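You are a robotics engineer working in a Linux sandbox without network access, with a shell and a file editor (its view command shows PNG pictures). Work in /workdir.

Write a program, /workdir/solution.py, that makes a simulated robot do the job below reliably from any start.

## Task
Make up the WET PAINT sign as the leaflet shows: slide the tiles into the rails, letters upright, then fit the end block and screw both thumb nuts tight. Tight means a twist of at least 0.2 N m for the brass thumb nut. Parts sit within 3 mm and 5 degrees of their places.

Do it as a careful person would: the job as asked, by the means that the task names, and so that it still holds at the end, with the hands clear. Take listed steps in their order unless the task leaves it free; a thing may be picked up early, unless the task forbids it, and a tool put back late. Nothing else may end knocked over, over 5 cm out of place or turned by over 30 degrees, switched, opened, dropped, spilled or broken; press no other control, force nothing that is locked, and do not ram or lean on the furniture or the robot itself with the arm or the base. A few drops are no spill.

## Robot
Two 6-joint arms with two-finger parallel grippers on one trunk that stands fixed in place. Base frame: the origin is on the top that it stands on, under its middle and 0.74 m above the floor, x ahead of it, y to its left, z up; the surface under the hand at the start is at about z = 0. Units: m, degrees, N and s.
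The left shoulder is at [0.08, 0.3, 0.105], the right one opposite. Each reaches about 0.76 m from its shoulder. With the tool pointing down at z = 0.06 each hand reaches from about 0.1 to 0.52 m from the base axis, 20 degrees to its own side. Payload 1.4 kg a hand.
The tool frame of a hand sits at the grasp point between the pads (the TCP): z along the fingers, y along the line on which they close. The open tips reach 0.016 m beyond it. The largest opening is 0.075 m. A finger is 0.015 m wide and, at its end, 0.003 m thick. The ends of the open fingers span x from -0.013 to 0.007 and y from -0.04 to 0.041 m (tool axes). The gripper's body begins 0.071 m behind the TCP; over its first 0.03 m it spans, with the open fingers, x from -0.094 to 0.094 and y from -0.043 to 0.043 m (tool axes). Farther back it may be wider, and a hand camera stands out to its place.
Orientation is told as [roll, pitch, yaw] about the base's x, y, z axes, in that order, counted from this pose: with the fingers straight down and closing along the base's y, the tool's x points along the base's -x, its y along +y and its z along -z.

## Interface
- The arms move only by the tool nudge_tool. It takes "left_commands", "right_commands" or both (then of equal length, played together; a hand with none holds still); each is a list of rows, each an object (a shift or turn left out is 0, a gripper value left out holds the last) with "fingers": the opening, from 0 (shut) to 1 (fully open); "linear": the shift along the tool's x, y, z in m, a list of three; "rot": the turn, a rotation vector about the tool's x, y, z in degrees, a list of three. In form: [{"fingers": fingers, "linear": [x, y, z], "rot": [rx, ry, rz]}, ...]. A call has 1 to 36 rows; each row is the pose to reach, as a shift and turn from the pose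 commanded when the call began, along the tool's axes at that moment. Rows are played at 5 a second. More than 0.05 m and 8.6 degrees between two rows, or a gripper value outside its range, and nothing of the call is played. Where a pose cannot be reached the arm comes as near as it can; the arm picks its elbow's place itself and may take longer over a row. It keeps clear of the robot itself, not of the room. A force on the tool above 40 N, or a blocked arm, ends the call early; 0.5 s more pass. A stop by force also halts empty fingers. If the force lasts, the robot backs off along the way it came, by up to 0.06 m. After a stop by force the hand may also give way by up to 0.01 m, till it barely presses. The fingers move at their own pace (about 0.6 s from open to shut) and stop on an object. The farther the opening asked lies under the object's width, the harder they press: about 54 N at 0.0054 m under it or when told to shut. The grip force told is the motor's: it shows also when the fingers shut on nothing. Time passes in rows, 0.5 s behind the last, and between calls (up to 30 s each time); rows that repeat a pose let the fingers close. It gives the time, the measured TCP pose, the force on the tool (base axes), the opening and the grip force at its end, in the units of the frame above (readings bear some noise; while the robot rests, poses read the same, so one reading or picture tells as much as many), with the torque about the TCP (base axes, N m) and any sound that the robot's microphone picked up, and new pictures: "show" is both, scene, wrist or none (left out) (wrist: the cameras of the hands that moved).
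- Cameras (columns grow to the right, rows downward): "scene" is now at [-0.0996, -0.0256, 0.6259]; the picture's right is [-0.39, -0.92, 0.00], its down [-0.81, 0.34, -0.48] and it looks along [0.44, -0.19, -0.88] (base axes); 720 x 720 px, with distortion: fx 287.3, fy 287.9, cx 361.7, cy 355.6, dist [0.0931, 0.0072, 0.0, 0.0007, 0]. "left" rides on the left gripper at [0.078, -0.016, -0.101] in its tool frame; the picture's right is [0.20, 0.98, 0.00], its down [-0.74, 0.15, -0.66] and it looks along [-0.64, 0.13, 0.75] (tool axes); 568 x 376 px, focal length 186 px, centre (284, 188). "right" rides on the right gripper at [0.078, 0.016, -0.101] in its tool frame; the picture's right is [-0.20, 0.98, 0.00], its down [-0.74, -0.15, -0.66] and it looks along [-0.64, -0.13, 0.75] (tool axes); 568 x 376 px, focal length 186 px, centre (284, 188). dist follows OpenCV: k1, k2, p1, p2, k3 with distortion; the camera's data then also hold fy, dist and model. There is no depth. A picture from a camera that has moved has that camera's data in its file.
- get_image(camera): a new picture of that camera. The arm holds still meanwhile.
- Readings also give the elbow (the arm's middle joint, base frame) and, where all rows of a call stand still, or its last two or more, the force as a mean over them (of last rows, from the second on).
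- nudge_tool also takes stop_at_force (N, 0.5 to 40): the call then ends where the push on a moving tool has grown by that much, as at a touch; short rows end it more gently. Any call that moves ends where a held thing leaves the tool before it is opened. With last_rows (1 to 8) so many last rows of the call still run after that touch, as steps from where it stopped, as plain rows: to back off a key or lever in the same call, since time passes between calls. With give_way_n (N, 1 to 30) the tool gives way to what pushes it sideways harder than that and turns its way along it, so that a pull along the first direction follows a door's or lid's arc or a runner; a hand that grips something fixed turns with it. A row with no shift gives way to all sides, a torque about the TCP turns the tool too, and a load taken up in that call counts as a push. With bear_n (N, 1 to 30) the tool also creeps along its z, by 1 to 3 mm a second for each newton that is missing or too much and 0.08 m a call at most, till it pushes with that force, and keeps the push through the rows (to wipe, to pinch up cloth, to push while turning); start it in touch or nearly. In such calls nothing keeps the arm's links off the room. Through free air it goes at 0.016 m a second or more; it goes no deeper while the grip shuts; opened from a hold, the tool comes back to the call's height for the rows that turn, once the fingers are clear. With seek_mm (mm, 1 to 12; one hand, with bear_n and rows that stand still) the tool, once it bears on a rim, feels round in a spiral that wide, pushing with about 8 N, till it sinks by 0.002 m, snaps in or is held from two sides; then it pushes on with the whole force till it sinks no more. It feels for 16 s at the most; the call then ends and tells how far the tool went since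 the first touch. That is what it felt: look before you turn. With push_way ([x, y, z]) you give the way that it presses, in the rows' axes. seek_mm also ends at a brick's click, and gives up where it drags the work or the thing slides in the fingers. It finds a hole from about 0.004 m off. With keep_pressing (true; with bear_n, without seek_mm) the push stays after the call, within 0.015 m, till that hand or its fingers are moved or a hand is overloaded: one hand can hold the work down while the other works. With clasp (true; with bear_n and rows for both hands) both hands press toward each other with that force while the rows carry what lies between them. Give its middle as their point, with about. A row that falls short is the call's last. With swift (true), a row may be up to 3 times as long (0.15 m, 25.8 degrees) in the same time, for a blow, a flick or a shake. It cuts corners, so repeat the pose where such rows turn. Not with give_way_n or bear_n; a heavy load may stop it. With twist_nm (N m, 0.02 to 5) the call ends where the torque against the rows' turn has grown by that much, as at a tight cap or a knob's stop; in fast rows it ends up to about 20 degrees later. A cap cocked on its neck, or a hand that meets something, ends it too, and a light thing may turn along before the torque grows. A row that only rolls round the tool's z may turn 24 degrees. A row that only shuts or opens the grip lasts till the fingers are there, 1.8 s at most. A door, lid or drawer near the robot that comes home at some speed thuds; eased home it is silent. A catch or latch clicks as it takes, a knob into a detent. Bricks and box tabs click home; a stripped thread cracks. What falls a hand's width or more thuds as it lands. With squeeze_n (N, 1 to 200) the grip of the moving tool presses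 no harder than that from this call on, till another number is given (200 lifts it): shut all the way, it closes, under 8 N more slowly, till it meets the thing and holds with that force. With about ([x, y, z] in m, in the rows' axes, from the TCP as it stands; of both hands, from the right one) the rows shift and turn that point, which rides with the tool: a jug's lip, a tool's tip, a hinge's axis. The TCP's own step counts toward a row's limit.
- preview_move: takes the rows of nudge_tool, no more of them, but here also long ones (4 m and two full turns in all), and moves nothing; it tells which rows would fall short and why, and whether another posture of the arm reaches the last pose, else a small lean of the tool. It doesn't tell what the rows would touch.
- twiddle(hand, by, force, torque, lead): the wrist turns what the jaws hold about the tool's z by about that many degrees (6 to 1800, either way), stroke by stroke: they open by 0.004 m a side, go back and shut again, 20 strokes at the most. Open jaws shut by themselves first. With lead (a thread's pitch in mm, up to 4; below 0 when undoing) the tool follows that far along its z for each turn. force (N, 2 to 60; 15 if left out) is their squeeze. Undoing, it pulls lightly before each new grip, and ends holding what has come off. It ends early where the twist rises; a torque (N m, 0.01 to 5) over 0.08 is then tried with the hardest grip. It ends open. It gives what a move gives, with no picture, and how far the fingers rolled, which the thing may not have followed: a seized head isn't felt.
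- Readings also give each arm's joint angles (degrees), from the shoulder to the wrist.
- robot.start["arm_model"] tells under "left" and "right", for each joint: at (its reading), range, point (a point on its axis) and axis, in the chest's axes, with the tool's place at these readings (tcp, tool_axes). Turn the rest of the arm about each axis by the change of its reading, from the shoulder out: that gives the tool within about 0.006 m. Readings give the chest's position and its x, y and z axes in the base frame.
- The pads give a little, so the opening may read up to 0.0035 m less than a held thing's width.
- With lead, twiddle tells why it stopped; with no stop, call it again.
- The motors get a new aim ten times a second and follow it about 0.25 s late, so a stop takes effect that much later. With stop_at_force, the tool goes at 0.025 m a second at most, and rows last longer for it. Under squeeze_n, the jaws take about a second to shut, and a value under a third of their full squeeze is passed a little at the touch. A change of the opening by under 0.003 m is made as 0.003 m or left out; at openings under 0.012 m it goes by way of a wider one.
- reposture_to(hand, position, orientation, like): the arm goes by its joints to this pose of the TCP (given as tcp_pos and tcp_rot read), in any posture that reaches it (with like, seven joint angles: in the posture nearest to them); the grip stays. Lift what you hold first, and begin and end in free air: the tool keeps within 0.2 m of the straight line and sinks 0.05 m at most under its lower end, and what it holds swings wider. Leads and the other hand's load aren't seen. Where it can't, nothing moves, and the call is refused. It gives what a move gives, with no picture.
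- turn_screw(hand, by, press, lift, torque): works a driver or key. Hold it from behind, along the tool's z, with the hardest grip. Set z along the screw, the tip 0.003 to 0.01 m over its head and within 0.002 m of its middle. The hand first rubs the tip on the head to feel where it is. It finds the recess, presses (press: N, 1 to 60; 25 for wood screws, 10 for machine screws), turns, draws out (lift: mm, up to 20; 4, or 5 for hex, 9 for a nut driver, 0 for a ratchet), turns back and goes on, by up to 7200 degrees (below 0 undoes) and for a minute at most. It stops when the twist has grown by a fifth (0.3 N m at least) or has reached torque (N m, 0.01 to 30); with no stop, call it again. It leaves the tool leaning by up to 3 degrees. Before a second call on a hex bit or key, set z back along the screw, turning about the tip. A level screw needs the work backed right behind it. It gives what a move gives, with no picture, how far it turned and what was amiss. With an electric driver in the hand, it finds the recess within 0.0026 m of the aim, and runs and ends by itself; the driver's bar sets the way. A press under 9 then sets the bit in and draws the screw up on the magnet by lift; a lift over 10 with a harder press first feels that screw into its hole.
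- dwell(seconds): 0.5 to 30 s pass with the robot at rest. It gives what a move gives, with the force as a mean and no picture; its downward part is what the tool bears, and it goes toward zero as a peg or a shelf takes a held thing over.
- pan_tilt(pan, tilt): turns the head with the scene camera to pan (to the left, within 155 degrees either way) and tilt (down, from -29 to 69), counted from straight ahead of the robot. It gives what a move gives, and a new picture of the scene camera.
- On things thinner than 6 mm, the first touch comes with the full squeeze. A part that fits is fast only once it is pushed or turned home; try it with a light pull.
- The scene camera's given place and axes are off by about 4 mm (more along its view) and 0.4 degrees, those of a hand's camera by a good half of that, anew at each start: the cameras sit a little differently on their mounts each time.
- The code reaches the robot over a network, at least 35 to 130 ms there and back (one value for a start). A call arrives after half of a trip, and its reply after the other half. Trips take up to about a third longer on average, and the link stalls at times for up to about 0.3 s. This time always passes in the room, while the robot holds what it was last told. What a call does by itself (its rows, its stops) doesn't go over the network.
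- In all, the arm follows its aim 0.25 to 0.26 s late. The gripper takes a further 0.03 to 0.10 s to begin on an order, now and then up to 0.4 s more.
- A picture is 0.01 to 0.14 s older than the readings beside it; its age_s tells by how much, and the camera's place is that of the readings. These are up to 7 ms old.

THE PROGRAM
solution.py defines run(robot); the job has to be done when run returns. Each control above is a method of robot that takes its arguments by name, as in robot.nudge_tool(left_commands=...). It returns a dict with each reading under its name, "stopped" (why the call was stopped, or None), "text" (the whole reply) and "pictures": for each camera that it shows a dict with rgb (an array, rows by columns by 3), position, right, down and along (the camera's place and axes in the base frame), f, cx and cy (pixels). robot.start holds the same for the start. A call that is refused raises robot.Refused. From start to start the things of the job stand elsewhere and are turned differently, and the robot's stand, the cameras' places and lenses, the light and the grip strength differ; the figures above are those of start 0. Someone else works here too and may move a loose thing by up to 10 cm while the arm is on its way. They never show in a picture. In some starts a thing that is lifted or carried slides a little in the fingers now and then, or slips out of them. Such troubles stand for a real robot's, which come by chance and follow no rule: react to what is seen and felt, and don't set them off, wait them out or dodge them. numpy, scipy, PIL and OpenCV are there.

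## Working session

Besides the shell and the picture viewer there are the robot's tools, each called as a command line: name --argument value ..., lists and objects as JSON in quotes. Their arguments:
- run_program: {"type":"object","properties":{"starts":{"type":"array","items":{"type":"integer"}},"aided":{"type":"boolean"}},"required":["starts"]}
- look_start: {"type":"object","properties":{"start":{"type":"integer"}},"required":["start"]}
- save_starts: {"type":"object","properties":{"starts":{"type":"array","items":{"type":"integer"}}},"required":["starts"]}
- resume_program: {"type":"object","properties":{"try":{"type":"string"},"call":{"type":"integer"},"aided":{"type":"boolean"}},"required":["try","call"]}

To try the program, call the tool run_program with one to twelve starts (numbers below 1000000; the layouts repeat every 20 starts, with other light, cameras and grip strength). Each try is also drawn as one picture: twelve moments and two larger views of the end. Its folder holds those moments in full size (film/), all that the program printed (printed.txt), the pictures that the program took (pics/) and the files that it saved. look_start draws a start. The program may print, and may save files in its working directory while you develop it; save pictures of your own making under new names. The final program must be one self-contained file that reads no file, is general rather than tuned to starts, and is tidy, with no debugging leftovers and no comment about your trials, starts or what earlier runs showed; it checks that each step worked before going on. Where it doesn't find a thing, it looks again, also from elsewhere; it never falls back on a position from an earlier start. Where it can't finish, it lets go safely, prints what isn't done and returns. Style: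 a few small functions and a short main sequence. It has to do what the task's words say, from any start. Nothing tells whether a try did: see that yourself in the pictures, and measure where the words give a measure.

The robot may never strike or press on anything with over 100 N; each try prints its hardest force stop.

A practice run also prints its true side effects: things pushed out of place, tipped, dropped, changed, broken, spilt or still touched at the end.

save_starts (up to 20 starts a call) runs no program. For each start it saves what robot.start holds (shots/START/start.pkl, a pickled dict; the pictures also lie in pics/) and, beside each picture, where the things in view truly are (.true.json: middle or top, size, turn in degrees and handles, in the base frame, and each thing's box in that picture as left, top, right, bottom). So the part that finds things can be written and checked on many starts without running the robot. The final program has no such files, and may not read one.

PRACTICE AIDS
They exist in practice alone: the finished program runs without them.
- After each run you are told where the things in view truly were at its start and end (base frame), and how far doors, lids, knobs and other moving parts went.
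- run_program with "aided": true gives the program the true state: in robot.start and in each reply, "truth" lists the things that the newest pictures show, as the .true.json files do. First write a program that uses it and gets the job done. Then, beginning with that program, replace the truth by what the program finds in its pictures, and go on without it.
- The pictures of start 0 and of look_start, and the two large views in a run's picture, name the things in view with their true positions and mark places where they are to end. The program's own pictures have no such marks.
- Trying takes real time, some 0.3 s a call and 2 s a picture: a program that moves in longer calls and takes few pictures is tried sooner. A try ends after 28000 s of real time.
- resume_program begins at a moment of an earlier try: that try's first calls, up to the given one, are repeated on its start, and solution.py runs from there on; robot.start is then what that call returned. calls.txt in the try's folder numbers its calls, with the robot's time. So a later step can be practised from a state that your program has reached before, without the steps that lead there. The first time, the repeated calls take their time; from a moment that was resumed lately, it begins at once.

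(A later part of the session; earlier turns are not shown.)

View /workdir/runs/077_start809/film.png

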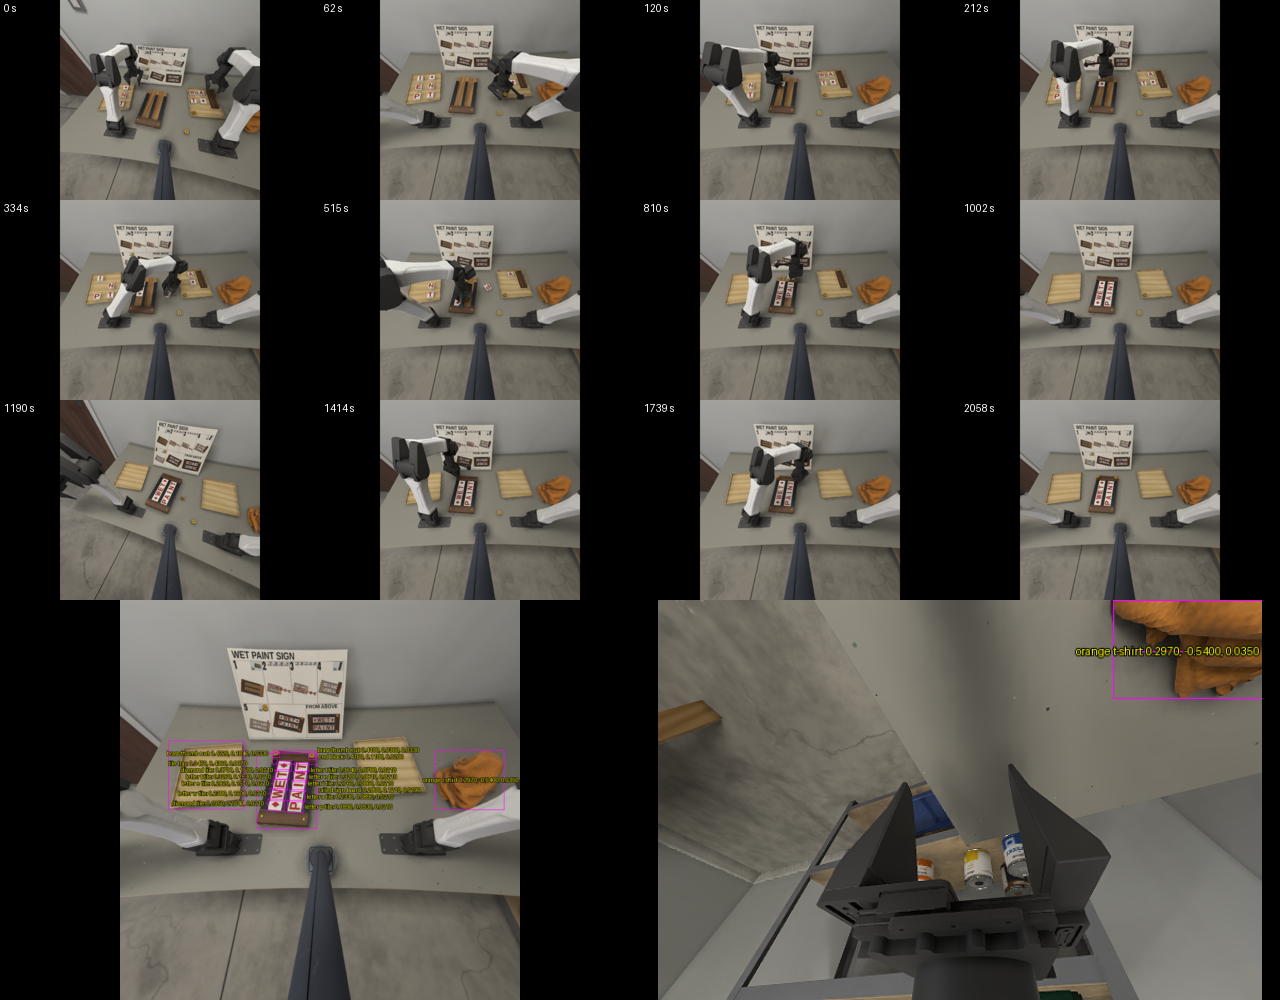

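run_program --starts '[810,811,812,813,814,815,816,817,818,819]'

```text
start 810: the program ran to its end; ended at 1486 s after 784 calls; force stops 0; side effects: none; picture: runs/078_start810/film.png
truly, at the start (base frame, m): railed sign board middle [0.261, 0.027, 0.019], turned -21.0 degrees; diamond tile middle [0.424, 0.315, 0.011], turned -87.0 degrees; letter w tile middle [0.429, -0.275, 0.011], turned -90.0 degrees; letter e tile middle [0.333, 0.4, 0.011], turned -87.0 degrees; letter t tile middle [0.252, 0.305, 0.011], turned -87.0 degrees; diamond tile middle [0.343, -0.35, 0.011], turned -90.0 degrees; letter p tile middle [0.247, 0.395, 0.011], turned -87.0 degrees; letter a tile middle [0.429, -0.35, 0.011], turned -90.0 degrees; letter i tile middle [0.419, 0.405, 0.011], turned -87.0 degrees; letter n tile middle [0.338, 0.31, 0.011], turned -87.0 degrees; letter t tile middle [0.343, -0.275, 0.011], turned -90.0 degrees; end block middle [0.372, -0.427, 0.01], turned -90.0 degrees; brass thumb nut middle [0.152, -0.161, 0.007], turned -83.0 degrees; brass thumb nut middle [0.189, -0.243, 0.007], turned 166.0 degrees; tile tray middle [0.335, 0.355, 0.007], turned -87.0 degrees; end block tray middle [0.343, -0.353, 0.007], turned -90.0 degrees
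truly, at the end (base frame, m): railed sign board middle [0.261, 0.029, 0.019], turned -20.0 degrees; diamond tile middle [0.355, 0.032, 0.021], turned -20.0 degrees; letter w tile middle [0.231, 0.078, 0.021], turned -20.0 degrees; letter e tile middle [0.273, 0.063, 0.021], turned -20.0 degrees; letter t tile middle [0.331, -0.035, 0.021], turned -19.0 degrees; diamond tile middle [0.19, 0.094, 0.021], turned -20.0 degrees; letter p tile middle [0.165, 0.026, 0.021], turned -19.0 degrees; letter a tile middle [0.207, 0.011, 0.021], turned -19.0 degrees; letter i tile middle [0.248, -0.005, 0.021], turned -19.0 degrees; letter n tile middle [0.289, -0.02, 0.021], turned -19.0 degrees; letter t tile middle [0.314, 0.048, 0.021], turned -20.0 degrees; end block middle [0.389, -0.018, 0.02], turned -20.0 degrees; brass thumb nut middle [0.415, 0.051, 0.033], turned -69.0 degrees; brass thumb nut middle [0.364, -0.088, 0.033], turned 143.0 degrees; orange t-shirt middle [0.297, -0.64, 0.035], its own corners (two of the hem, then the upper outer ends) [[0.216, -0.635, 0.002], [0.292, -0.617, 0.001], [0.313, -0.738, 0.001], [0.236, -0.567, 0.003]], the middle of its top edge [0.389, -0.693, 0.002], 17% lying open; tile tray middle [0.335, 0.355, 0.007], turned -87.0 degrees
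The sign is made up.

start 811: the program ran to its end; ended at 1505 s after 843 calls; force stops 0; side effects: none; picture: runs/078_start811/film.png
truly, at the start (base frame, m): railed sign board middle [0.304, -0.133, 0.019], turned -105.0 degrees; diamond tile middle [0.443, 0.147, 0.011], turned -94.0 degrees; letter w tile middle [0.414, -0.374, 0.011], turned -84.0 degrees; letter e tile middle [0.363, 0.243, 0.011], turned -94.0 degrees; letter t tile middle [0.272, 0.159, 0.011], turned -94.0 degrees; diamond tile middle [0.337, -0.459, 0.011], turned -84.0 degrees; letter p tile middle [0.278, 0.249, 0.011], turned -94.0 degrees; letter a tile middle [0.422, -0.449, 0.011], turned -84.0 degrees; letter i tile middle [0.449, 0.237, 0.011], turned -94.0 degrees; letter n tile middle [0.358, 0.153, 0.011], turned -94.0 degrees; letter t tile middle [0.329, -0.384, 0.011], turned -84.0 degrees; end block middle [0.376, -0.532, 0.01], turned -84.0 degrees; brass thumb nut middle [0.234, -0.379, 0.011], turned 81.0 degrees; tile tray middle [0.361, 0.198, 0.007], turned -94.0 degrees; end block tray middle [0.337, -0.462, 0.007], turned -84.0 degrees; wet paint sign leaflet middle [0.631, -0.107, 0.133], turned -90.0 degrees
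truly, at the end (base frame, m): railed sign board middle [0.306, -0.133, 0.019], turned -105.0 degrees; diamond tile middle [0.319, -0.227, 0.021], turned -105.0 degrees; letter w tile middle [0.352, -0.099, 0.021], turned -105.0 degrees; letter e tile middle [0.341, -0.142, 0.021], turned -105.0 degrees; letter t tile middle [0.249, -0.209, 0.021], turned -105.0 degrees; diamond tile middle [0.363, -0.057, 0.021], turned -105.0 degrees; letter p tile middle [0.293, -0.038, 0.021], turned -105.0 degrees; letter a tile middle [0.282, -0.081, 0.021], turned -105.0 degrees; letter i tile middle [0.271, -0.124, 0.021], turned -105.0 degrees; letter n tile middle [0.26, -0.166, 0.021], turned -105.0 degrees; letter t tile middle [0.33, -0.184, 0.021], turned -105.0 degrees; end block middle [0.272, -0.266, 0.02], turned -105.0 degrees; brass thumb nut middle [0.343, -0.284, 0.033], turned 121.0 degrees; brass thumb nut middle [0.2, -0.247, 0.033], turned -15.0 degrees; orange t-shirt middle [0.297, -0.74, 0.035], its own corners (two of the hem, then the upper outer ends) [[0.216, -0.735, 0.002], [0.292, -0.717, 0.001], [0.313, -0.838, 0.001], [0.236, -0.667, 0.003]], the middle of its top edge [0.389, -0.793, 0.002], 17% lying open; end block tray middle [0.337, -0.462, 0.007], turned -84.0 degrees
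The sign is made up.

start 812: the program ran to its end; ended at 1532 s after 890 calls; force stops 0; side effects: none; picture: runs/078_start812/film.png
truly, at the start (base frame, m): railed sign board middle [0.357, -0.235, 0.019], turned -114.0 degrees; diamond tile middle [0.447, 0.086, 0.011], turned -96.0 degrees; letter w tile middle [0.442, -0.481, 0.011], turned -91.0 degrees; letter e tile middle [0.371, 0.185, 0.011], turned -96.0 degrees; letter t tile middle [0.276, 0.105, 0.011], turned -96.0 degrees; diamond tile middle [0.355, -0.555, 0.011], turned -91.0 degrees; letter p tile middle [0.286, 0.195, 0.011], turned -96.0 degrees; letter a tile middle [0.441, -0.556, 0.011], turned -91.0 degrees; letter i tile middle [0.457, 0.175, 0.011], turned -96.0 degrees; letter n tile middle [0.361, 0.096, 0.011], turned -96.0 degrees; letter t tile middle [0.356, -0.48, 0.011], turned -91.0 degrees; end block middle [0.384, -0.632, 0.01], turned -91.0 degrees; brass thumb nut middle [0.289, -0.488, 0.011], turned 160.0 degrees; brass thumb nut middle [0.107, -0.448, 0.007], turned 60.0 degrees; end block tray middle [0.355, -0.558, 0.007], turned -91.0 degrees; tile tray middle [0.366, 0.14, 0.007], turned -96.0 degrees
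truly, at the end (base frame, m): railed sign board middle [0.357, -0.236, 0.019], turned -115.0 degrees; diamond tile middle [0.354, -0.33, 0.021], turned -115.0 degrees; letter w tile middle [0.408, -0.21, 0.021], turned -115.0 degrees; letter e tile middle [0.39, -0.25, 0.021], turned -115.0 degrees; letter t tile middle [0.288, -0.3, 0.021], turned -115.0 degrees; diamond tile middle [0.426, -0.17, 0.021], turned -114.0 degrees; letter p tile middle [0.361, -0.14, 0.021], turned -115.0 degrees; letter a tile middle [0.343, -0.18, 0.021], turned -115.0 degrees; letter i tile middle [0.325, -0.22, 0.021], turned -115.0 degrees; letter n tile middle [0.306, -0.26, 0.021], turned -115.0 degrees; letter t tile middle [0.372, -0.29, 0.021], turned -115.0 degrees; end block middle [0.299, -0.36, 0.02], turned -114.0 degrees; brass thumb nut middle [0.367, -0.391, 0.033], turned 54.0 degrees; brass thumb nut middle [0.233, -0.329, 0.033], turned 92.0 degrees; end block tray middle [0.355, -0.558, 0.007], turned -91.0 degrees; orange t-shirt middle [0.297, -0.84, 0.035], its own corners (two of the hem, then the upper outer ends) [[0.216, -0.835, 0.002], [0.292, -0.817, 0.001], [0.313, -0.938, 0.001], [0.236, -0.767, 0.003]], the middle of its top edge [0.389, -0.893, 0.002], 17% lying open
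a thumb nut: a part slipped out of the right hand
a thumb nut: a part slipped out of the right hand
The sign is made up.

start 813: the program ran to its end; ended at 1574 s after 866 calls; force stops 0; side effects: none; picture: runs/078_start813/film.png
truly, at the start (base frame, m): railed sign board middle [0.352, -0.094, 0.019], turned -88.0 degrees; diamond tile middle [0.452, 0.188, 0.011], turned -92.0 degrees; letter w tile middle [0.449, -0.359, 0.011], turned -98.0 degrees; letter e tile middle [0.369, 0.281, 0.011], turned -92.0 degrees; letter t tile middle [0.28, 0.194, 0.011], turned -92.0 degrees; diamond tile middle [0.353, -0.421, 0.011], turned -98.0 degrees; letter p tile middle [0.283, 0.284, 0.011], turned -92.0 degrees; letter a tile middle [0.439, -0.433, 0.011], turned -98.0 degrees; letter i tile middle [0.455, 0.278, 0.011], turned -92.0 degrees; letter n tile middle [0.366, 0.191, 0.011], turned -92.0 degrees; letter t tile middle [0.364, -0.347, 0.011], turned -98.0 degrees; end block middle [0.372, -0.502, 0.01], turned -98.0 degrees; brass thumb nut middle [0.191, -0.237, 0.007], turned 44.0 degrees; brass thumb nut middle [0.264, -0.411, 0.011], turned 82.0 degrees; tile tray middle [0.368, 0.236, 0.007], turned -92.0 degrees; end block tray middle [0.353, -0.424, 0.007], turned -98.0 degrees
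truly, at the end (base frame, m): railed sign board middle [0.354, -0.093, 0.019], turned -87.0 degrees; diamond tile middle [0.394, -0.179, 0.021], turned -87.0 degrees; letter w tile middle [0.388, -0.047, 0.021], turned -87.0 degrees; letter e tile middle [0.39, -0.091, 0.021], turned -87.0 degrees; letter t tile middle [0.323, -0.182, 0.021], turned -87.0 degrees; diamond tile middle [0.386, -0.003, 0.021], turned -87.0 degrees; letter p tile middle [0.313, -0.007, 0.021], turned -87.0 degrees; letter a tile middle [0.316, -0.05, 0.021], turned -87.0 degrees; letter i tile middle [0.318, -0.094, 0.021], turned -87.0 degrees; letter n tile middle [0.32, -0.138, 0.021], turned -87.0 degrees; letter t tile middle [0.392, -0.135, 0.021], turned -87.0 degrees; end block middle [0.361, -0.23, 0.02], turned -87.0 degrees; brass thumb nut middle [0.435, -0.226, 0.033], turned 108.0 degrees; brass thumb nut middle [0.287, -0.233, 0.033], turned 48.0 degrees; orange t-shirt middle [0.297, -0.74, 0.035], its own corners (two of the hem, then the upper outer ends) [[0.216, -0.735, 0.002], [0.292, -0.717, 0.001], [0.313, -0.838, 0.001], [0.236, -0.667, 0.003]], the middle of its top edge [0.389, -0.793, 0.002], 17% lying open; end block tray middle [0.353, -0.424, 0.007], turned -98.0 degrees
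a thumb nut: the nut is not where it was
The sign is made up.

start 814: the program ran to its end; ended at 1620 s after 887 calls; force stops 0; side effects: none; picture: runs/078_start814/film.png
truly, at the start (base frame, m): railed sign board middle [0.351, -0.187, 0.019], turned -91.0 degrees; diamond tile middle [0.41, 0.138, 0.011], turned -82.0 degrees; letter w tile middle [0.466, -0.439, 0.011], turned -84.0 degrees; letter e tile middle [0.313, 0.216, 0.011], turned -82.0 degrees; letter t tile middle [0.239, 0.116, 0.011], turned -82.0 degrees; diamond tile middle [0.389, -0.523, 0.011], turned -84.0 degrees; letter p tile middle [0.227, 0.205, 0.011], turned -82.0 degrees; letter a tile middle [0.474, -0.513, 0.011], turned -84.0 degrees; letter i tile middle [0.398, 0.228, 0.011], turned -82.0 degrees; letter n tile middle [0.324, 0.127, 0.011], turned -82.0 degrees; letter t tile middle [0.381, -0.448, 0.011], turned -84.0 degrees; end block middle [0.427, -0.596, 0.01], turned -84.0 degrees; brass thumb nut middle [0.165, -0.391, 0.007], turned 167.0 degrees; brass thumb nut middle [0.226, -0.319, 0.007], turned -19.0 degrees; tile tray middle [0.318, 0.172, 0.007], turned -82.0 degrees; end block tray middle [0.389, -0.526, 0.007], turned -84.0 degrees
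truly, at the end (base frame, m): railed sign board middle [0.35, -0.187, 0.019], turned -91.0 degrees; diamond tile middle [0.384, -0.275, 0.021], turned -92.0 degrees; letter w tile middle [0.387, -0.143, 0.021], turned -92.0 degrees; letter e tile middle [0.386, -0.187, 0.021], turned -92.0 degrees; letter t tile middle [0.312, -0.273, 0.021], turned -92.0 degrees; diamond tile middle [0.388, -0.099, 0.021], turned -92.0 degrees; letter p tile middle [0.316, -0.097, 0.021], turned -92.0 degrees; letter a tile middle [0.315, -0.141, 0.021], turned -92.0 degrees; letter i tile middle [0.314, -0.185, 0.021], turned -92.0 degrees; letter n tile middle [0.313, -0.229, 0.021], turned -92.0 degrees; letter t tile middle [0.385, -0.231, 0.021], turned -92.0 degrees; end block middle [0.346, -0.324, 0.02], turned -91.0 degrees; brass thumb nut middle [0.273, -0.322, 0.033], turned 1.0 degrees; brass thumb nut middle [0.421, -0.325, 0.033], turned 42.0 degrees; orange t-shirt middle [0.297, -0.79, 0.035], its own corners (two of the hem, then the upper outer ends) [[0.216, -0.785, 0.002], [0.292, -0.767, 0.001], [0.313, -0.888, 0.001], [0.236, -0.717, 0.003]], the middle of its top edge [0.389, -0.843, 0.002], 17% lying open; end block tray middle [0.389, -0.526, 0.007], turned -84.0 degrees
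a thumb nut: a part slipped out of the right hand
a thumb nut: the nut is not where it was
a thumb nut: the nut had fallen over
The sign is made up.

start 815: the program ran to its end; ended at 1538 s after 856 calls; force stops 0; side effects: none; picture: runs/078_start815/film.png
truly, at the start (base frame, m): railed sign board middle [0.361, -0.089, 0.019], turned -93.0 degrees; diamond tile middle [0.398, 0.186, 0.011], turned -101.0 degrees; letter w tile middle [0.472, -0.393, 0.011], turned -85.0 degrees; letter e tile middle [0.331, 0.291, 0.011], turned -101.0 degrees; letter t tile middle [0.229, 0.22, 0.011], turned -101.0 degrees; diamond tile middle [0.393, -0.475, 0.011], turned -85.0 degrees; letter p tile middle [0.247, 0.308, 0.011], turned -101.0 degrees; letter a tile middle [0.479, -0.468, 0.011], turned -85.0 degrees; letter i tile middle [0.416, 0.274, 0.011], turned -101.0 degrees; letter n tile middle [0.313, 0.203, 0.011], turned -101.0 degrees; letter t tile middle [0.386, -0.4, 0.011], turned -85.0 degrees; end block middle [0.429, -0.549, 0.01], turned -85.0 degrees; brass thumb nut middle [0.159, -0.239, 0.007], turned 120.0 degrees; tile tray middle [0.322, 0.247, 0.007], turned -101.0 degrees; end block tray middle [0.393, -0.478, 0.007], turned -85.0 degrees; orange t-shirt middle [0.297, -0.74, 0.035], its own corners (two of the hem, then the upper outer ends) [[0.216, -0.735, 0.002], [0.292, -0.717, 0.001], [0.313, -0.838, 0.001], [0.236, -0.667, 0.003]], the middle of its top edge [0.389, -0.793, 0.002], 17% lying open
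truly, at the end (base frame, m): railed sign board middle [0.361, -0.089, 0.019], turned -93.0 degrees; diamond tile middle [0.392, -0.178, 0.021], turned -93.0 degrees; letter w tile middle [0.4, -0.046, 0.021], turned -93.0 degrees; letter e tile middle [0.397, -0.09, 0.021], turned -93.0 degrees; letter t tile middle [0.321, -0.174, 0.021], turned -93.0 degrees; diamond tile middle [0.403, -0.002, 0.021], turned -93.0 degrees; letter p tile middle [0.33, 0.002, 0.021], turned -93.0 degrees; letter a tile middle [0.328, -0.042, 0.021], turned -93.0 degrees; letter i tile middle [0.326, -0.086, 0.021], turned -93.0 degrees; letter n tile middle [0.323, -0.13, 0.021], turned -93.0 degrees; letter t tile middle [0.395, -0.134, 0.021], turned -93.0 degrees; end block middle [0.354, -0.225, 0.02], turned -93.0 degrees; brass thumb nut middle [0.428, -0.229, 0.033], turned 116.0 degrees; brass thumb nut middle [0.28, -0.221, 0.033], turned 141.0 degrees; orange t-shirt middle [0.297, -0.74, 0.035], its own corners (two of the hem, then the upper outer ends) [[0.216, -0.735, 0.002], [0.292, -0.717, 0.001], [0.313, -0.838, 0.001], [0.236, -0.667, 0.003]], the middle of its top edge [0.389, -0.793, 0.002], 17% lying open; end block tray middle [0.393, -0.478, 0.007], turned -85.0 degrees
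The sign is made up.

start 816: the program ran to its end; ended at 1795 s after 969 calls; force stops 0; side effects: none; picture: runs/078_start816/film.png
truly, at the start (base frame, m): railed sign board middle [0.254, 0.107, 0.019], turned 6.0 degrees; diamond tile middle [0.395, 0.39, 0.011], turned -98.0 degrees; letter w tile middle [0.408, -0.219, 0.011], turned -91.0 degrees; letter e tile middle [0.322, 0.491, 0.011], turned -98.0 degrees; diamond tile middle [0.321, -0.293, 0.011], turned -91.0 degrees; letter p tile middle [0.236, 0.502, 0.011], turned -98.0 degrees; letter a tile middle [0.407, -0.294, 0.011], turned -91.0 degrees; letter i tile middle [0.407, 0.479, 0.011], turned -98.0 degrees; letter n tile middle [0.31, 0.402, 0.011], turned -98.0 degrees; letter t tile middle [0.322, -0.218, 0.011], turned -91.0 degrees; end block middle [0.35, -0.37, 0.01], turned -91.0 degrees; brass thumb nut middle [0.256, -0.228, 0.011], turned 74.0 degrees; brass thumb nut middle [0.096, -0.106, 0.007], turned -44.0 degrees; end block tray middle [0.321, -0.296, 0.007], turned -91.0 degrees; tile tray middle [0.316, 0.446, 0.007], turned -98.0 degrees; orange t-shirt middle [0.297, -0.54, 0.035], its own corners (two of the hem, then the upper outer ends) [[0.216, -0.535, 0.002], [0.292, -0.517, 0.001], [0.313, -0.638, 0.001], [0.236, -0.467, 0.003]], the middle of its top edge [0.389, -0.593, 0.002], 17% lying open
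truly, at the end (base frame, m): railed sign board middle [0.256, 0.107, 0.019], turned 6.0 degrees; diamond tile middle [0.164, 0.134, 0.021], turned 6.0 degrees; letter w tile middle [0.208, 0.138, 0.021], turned 6.0 degrees; letter e tile middle [0.251, 0.143, 0.021], turned 6.0 degrees; letter t tile middle [0.295, 0.147, 0.021], turned 6.0 degrees; diamond tile middle [0.339, 0.151, 0.021], turned 6.0 degrees; letter p tile middle [0.171, 0.062, 0.021], turned 6.0 degrees; letter a tile middle [0.215, 0.066, 0.021], turned 6.0 degrees; letter i tile middle [0.258, 0.071, 0.021], turned 6.0 degrees; letter n tile middle [0.302, 0.075, 0.021], turned 6.0 degrees; letter t tile middle [0.346, 0.079, 0.021], turned 5.0 degrees; end block middle [0.392, 0.12, 0.02], turned 6.0 degrees; brass thumb nut middle [0.399, 0.046, 0.033], turned 51.0 degrees; brass thumb nut middle [0.384, 0.194, 0.033], turned -131.0 degrees; orange t-shirt middle [0.297, -0.54, 0.035], its own corners (two of the hem, then the upper outer ends) [[0.216, -0.535, 0.002], [0.292, -0.517, 0.001], [0.313, -0.638, 0.001], [0.236, -0.467, 0.003]], the middle of its top edge [0.389, -0.593, 0.002], 17% lying open; tile tray middle [0.316, 0.446, 0.007], turned -98.0 degrees
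The sign is made up.

start 817: the program ran to its end; ended at 1585 s after 877 calls; force stops 0; side effects: none; picture: runs/078_start817/film.png
truly, at the start (base frame, m): railed sign board middle [0.274, -0.051, 0.019], turned 178.0 degrees; diamond tile middle [0.42, 0.307, 0.011], turned -85.0 degrees; letter w tile middle [0.45, -0.296, 0.011], turned -86.0 degrees; letter e tile middle [0.326, 0.389, 0.011], turned -85.0 degrees; letter t tile middle [0.249, 0.291, 0.011], turned -85.0 degrees; diamond tile middle [0.369, -0.377, 0.011], turned -86.0 degrees; letter p tile middle [0.24, 0.381, 0.011], turned -85.0 degrees; letter a tile middle [0.455, -0.371, 0.011], turned -86.0 degrees; letter i tile middle [0.412, 0.397, 0.011], turned -85.0 degrees; letter n tile middle [0.335, 0.299, 0.011], turned -85.0 degrees; letter t tile middle [0.364, -0.302, 0.011], turned -86.0 degrees; end block middle [0.404, -0.452, 0.01], turned -86.0 degrees; brass thumb nut middle [0.147, -0.241, 0.007], turned -101.0 degrees; brass thumb nut middle [0.217, -0.225, 0.007], turned 91.0 degrees; tile tray middle [0.33, 0.344, 0.007], turned -85.0 degrees; end block tray middle [0.369, -0.38, 0.007], turned -86.0 degrees
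truly, at the end (base frame, m): railed sign board middle [0.274, -0.05, 0.019], turned 178.0 degrees; diamond tile middle [0.186, -0.083, 0.021], turned 178.0 degrees; letter w tile middle [0.318, -0.088, 0.021], turned 178.0 degrees; letter e tile middle [0.274, -0.086, 0.021], turned 178.0 degrees; letter t tile middle [0.189, -0.011, 0.021], turned 178.0 degrees; diamond tile middle [0.362, -0.089, 0.021], turned 178.0 degrees; letter p tile middle [0.365, -0.017, 0.021], turned 178.0 degrees; letter a tile middle [0.321, -0.016, 0.021], turned 178.0 degrees; letter i tile middle [0.277, -0.014, 0.021], turned 178.0 degrees; letter n tile middle [0.233, -0.013, 0.021], turned 178.0 degrees; letter t tile middle [0.23, -0.085, 0.021], turned 178.0 degrees; end block middle [0.138, -0.045, 0.02], turned -2.0 degrees; brass thumb nut middle [0.141, 0.029, 0.033], turned -105.0 degrees; brass thumb nut middle [0.135, -0.119, 0.033], turned 59.0 degrees; orange t-shirt middle [0.297, -0.64, 0.035], its own corners (two of the hem, then the upper outer ends) [[0.216, -0.635, 0.002], [0.292, -0.617, 0.001], [0.313, -0.738, 0.001], [0.236, -0.567, 0.003]], the middle of its top edge [0.389, -0.693, 0.002], 17% lying open; tile tray middle [0.33, 0.344, 0.007], turned -85.0 degrees
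tile 1 of *WET*: a part slipped out of the right hand
tile 1 of *WET*: the * is not where it was
tile 3 of PAINT: a part slipped out of the left hand
The sign is made up.

start 818: the program ran to its end; ended at 1457 s after 823 calls; force stops 0; side effects: none; picture: runs/078_start818/film.png
truly, at the start (base frame, m): railed sign board middle [0.304, -0.09, 0.019], turned -177.0 degrees; diamond tile middle [0.431, 0.143, 0.011], turned -101.0 degrees; letter w tile middle [0.396, -0.355, 0.011], turned -86.0 degrees; letter e tile middle [0.363, 0.248, 0.011], turned -101.0 degrees; letter t tile middle [0.262, 0.175, 0.011], turned -101.0 degrees; diamond tile middle [0.316, -0.436, 0.011], turned -86.0 degrees; letter p tile middle [0.279, 0.264, 0.011], turned -101.0 degrees; letter a tile middle [0.402, -0.429, 0.011], turned -86.0 degrees; letter i tile middle [0.448, 0.231, 0.011], turned -101.0 degrees; letter n tile middle [0.346, 0.159, 0.011], turned -101.0 degrees; letter t tile middle [0.31, -0.361, 0.011], turned -86.0 degrees; end block middle [0.352, -0.51, 0.01], turned -86.0 degrees; brass thumb nut middle [0.198, -0.237, 0.007], turned -118.0 degrees; tile tray middle [0.355, 0.203, 0.007], turned -101.0 degrees; end block tray middle [0.316, -0.439, 0.007], turned -86.0 degrees; wet paint sign leaflet middle [0.629, -0.146, 0.133], turned -91.0 degrees
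truly, at the end (base frame, m): railed sign board middle [0.303, -0.088, 0.019], turned -178.0 degrees; diamond tile middle [0.393, -0.12, 0.021], turned -178.0 degrees; letter w tile middle [0.349, -0.122, 0.021], turned -178.0 degrees; letter e tile middle [0.305, -0.123, 0.021], turned -178.0 degrees; letter t tile middle [0.261, -0.125, 0.021], turned -178.0 degrees; diamond tile middle [0.217, -0.126, 0.021], turned -178.0 degrees; letter p tile middle [0.39, -0.049, 0.021], turned -178.0 degrees; letter a tile middle [0.346, -0.051, 0.021], turned -178.0 degrees; letter i tile middle [0.302, -0.052, 0.021], turned -178.0 degrees; letter n tile middle [0.258, -0.053, 0.021], turned -178.0 degrees; letter t tile middle [0.214, -0.055, 0.021], turned -178.0 degrees; end block middle [0.167, -0.091, 0.02], turned 2.0 degrees; brass thumb nut middle [0.169, -0.166, 0.033], turned -159.0 degrees; brass thumb nut middle [0.164, -0.018, 0.033], turned -117.0 degrees; orange t-shirt middle [0.297, -0.74, 0.035], its own corners (two of the hem, then the upper outer ends) [[0.216, -0.735, 0.002], [0.292, -0.717, 0.001], [0.313, -0.838, 0.001], [0.236, -0.667, 0.003]], the middle of its top edge [0.389, -0.793, 0.002], 17% lying open; end block tray middle [0.316, -0.439, 0.007], turned -86.0 degrees
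The sign is made up.

start 819: the program ran to its end; ended at 1533 s after 791 calls; force stops 0; side effects: none; picture: runs/078_start819/film.png
truly, at the start (base frame, m): railed sign board middle [0.263, -0.023, 0.019], turned -27.0 degrees; diamond tile middle [0.437, 0.287, 0.011], turned -101.0 degrees; letter w tile middle [0.439, -0.3, 0.011], turned -90.0 degrees; letter e tile middle [0.371, 0.393, 0.011], turned -101.0 degrees; letter t tile middle [0.268, 0.322, 0.011], turned -101.0 degrees; diamond tile middle [0.352, -0.374, 0.011], turned -90.0 degrees; letter p tile middle [0.286, 0.41, 0.011], turned -101.0 degrees; letter a tile middle [0.438, -0.375, 0.011], turned -90.0 degrees; letter i tile middle [0.455, 0.376, 0.011], turned -101.0 degrees; letter n tile middle [0.353, 0.305, 0.011], turned -101.0 degrees; letter t tile middle [0.353, -0.299, 0.011], turned -90.0 degrees; end block middle [0.381, -0.451, 0.01], turned -90.0 degrees; brass thumb nut middle [0.247, -0.224, 0.007], turned 31.0 degrees; brass thumb nut middle [0.247, -0.317, 0.011], turned 1.0 degrees; tile tray middle [0.362, 0.349, 0.007], turned -101.0 degrees; end block tray middle [0.352, -0.377, 0.007], turned -90.0 degrees
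truly, at the end (base frame, m): railed sign board middle [0.263, -0.022, 0.019], turned -26.0 degrees; diamond tile middle [0.358, -0.028, 0.021], turned -25.0 degrees; letter w tile middle [0.239, 0.03, 0.021], turned -25.0 degrees; letter e tile middle [0.279, 0.011, 0.021], turned -25.0 degrees; letter t tile middle [0.326, -0.093, 0.021], turned -26.0 degrees; diamond tile middle [0.2, 0.049, 0.021], turned -25.0 degrees; letter p tile middle [0.168, -0.015, 0.021], turned -26.0 degrees; letter a tile middle [0.208, -0.034, 0.021], turned -26.0 degrees; letter i tile middle [0.247, -0.054, 0.021], turned -26.0 degrees; letter n tile middle [0.286, -0.073, 0.021], turned -26.0 degrees; letter t tile middle [0.318, -0.009, 0.021], turned -25.0 degrees; end block middle [0.386, -0.082, 0.02], turned -26.0 degrees; brass thumb nut middle [0.418, -0.015, 0.033], turned -52.0 degrees; brass thumb nut middle [0.353, -0.148, 0.033], turned 125.0 degrees; orange t-shirt middle [0.297, -0.64, 0.035], its own corners (two of the hem, then the upper outer ends) [[0.216, -0.635, 0.002], [0.292, -0.617, 0.001], [0.313, -0.738, 0.001], [0.236, -0.567, 0.003]], the middle of its top edge [0.389, -0.693, 0.002], 17% lying open; end block tray middle [0.352, -0.377, 0.007], turned -90.0 degrees
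The sign is made up.
```

```bash
cd /workdir && python3 dev/t_leaf.py 078; ls runs/078_start810/film | head -30; ls runs/078_start810/pics | tail -5; tail -12 runs/078_start810/calls.txt | cut -c1-260; cmp solution.py runs/078_start810/solution.py && echo same-file
```

```text
078 810:1.00(0,0) 811:0.99(0,0) 812*:1.00(0,0) 813*:1.00(0,0) 814:0.97(0,0) 815:1.00(0,0) 816:1.00(0,0) 817*:0.99(0,0) 818:1.00(0,0) 819:1.00(0,0)
00_0s.png
01_42s.png
02_107s.png
03_159s.png
04_236s.png
05_334s.png
06_529s.png
07_726s.png
08_894s.png
09_1055s.png
10_1321s.png
11_1486s.png
810_right.png
823_right.json
823_right.png
835_right.json
835_right.png
773 1465.4 s nudge_tool
774 1466.4 s nudge_tool
775 1467.5 s nudge_tool
776 1468.3 s reposture_to
777 1468.4 s get_image
778 1470.9 s nudge_tool
779 1472.2 s nudge_tool
780 1473.0 s reposture_to
781 1480.8 s nudge_tool
782 1484.4 s nudge_tool
783 1485.4 s nudge_tool
784 1486.2 s reposture_to
same-file
```

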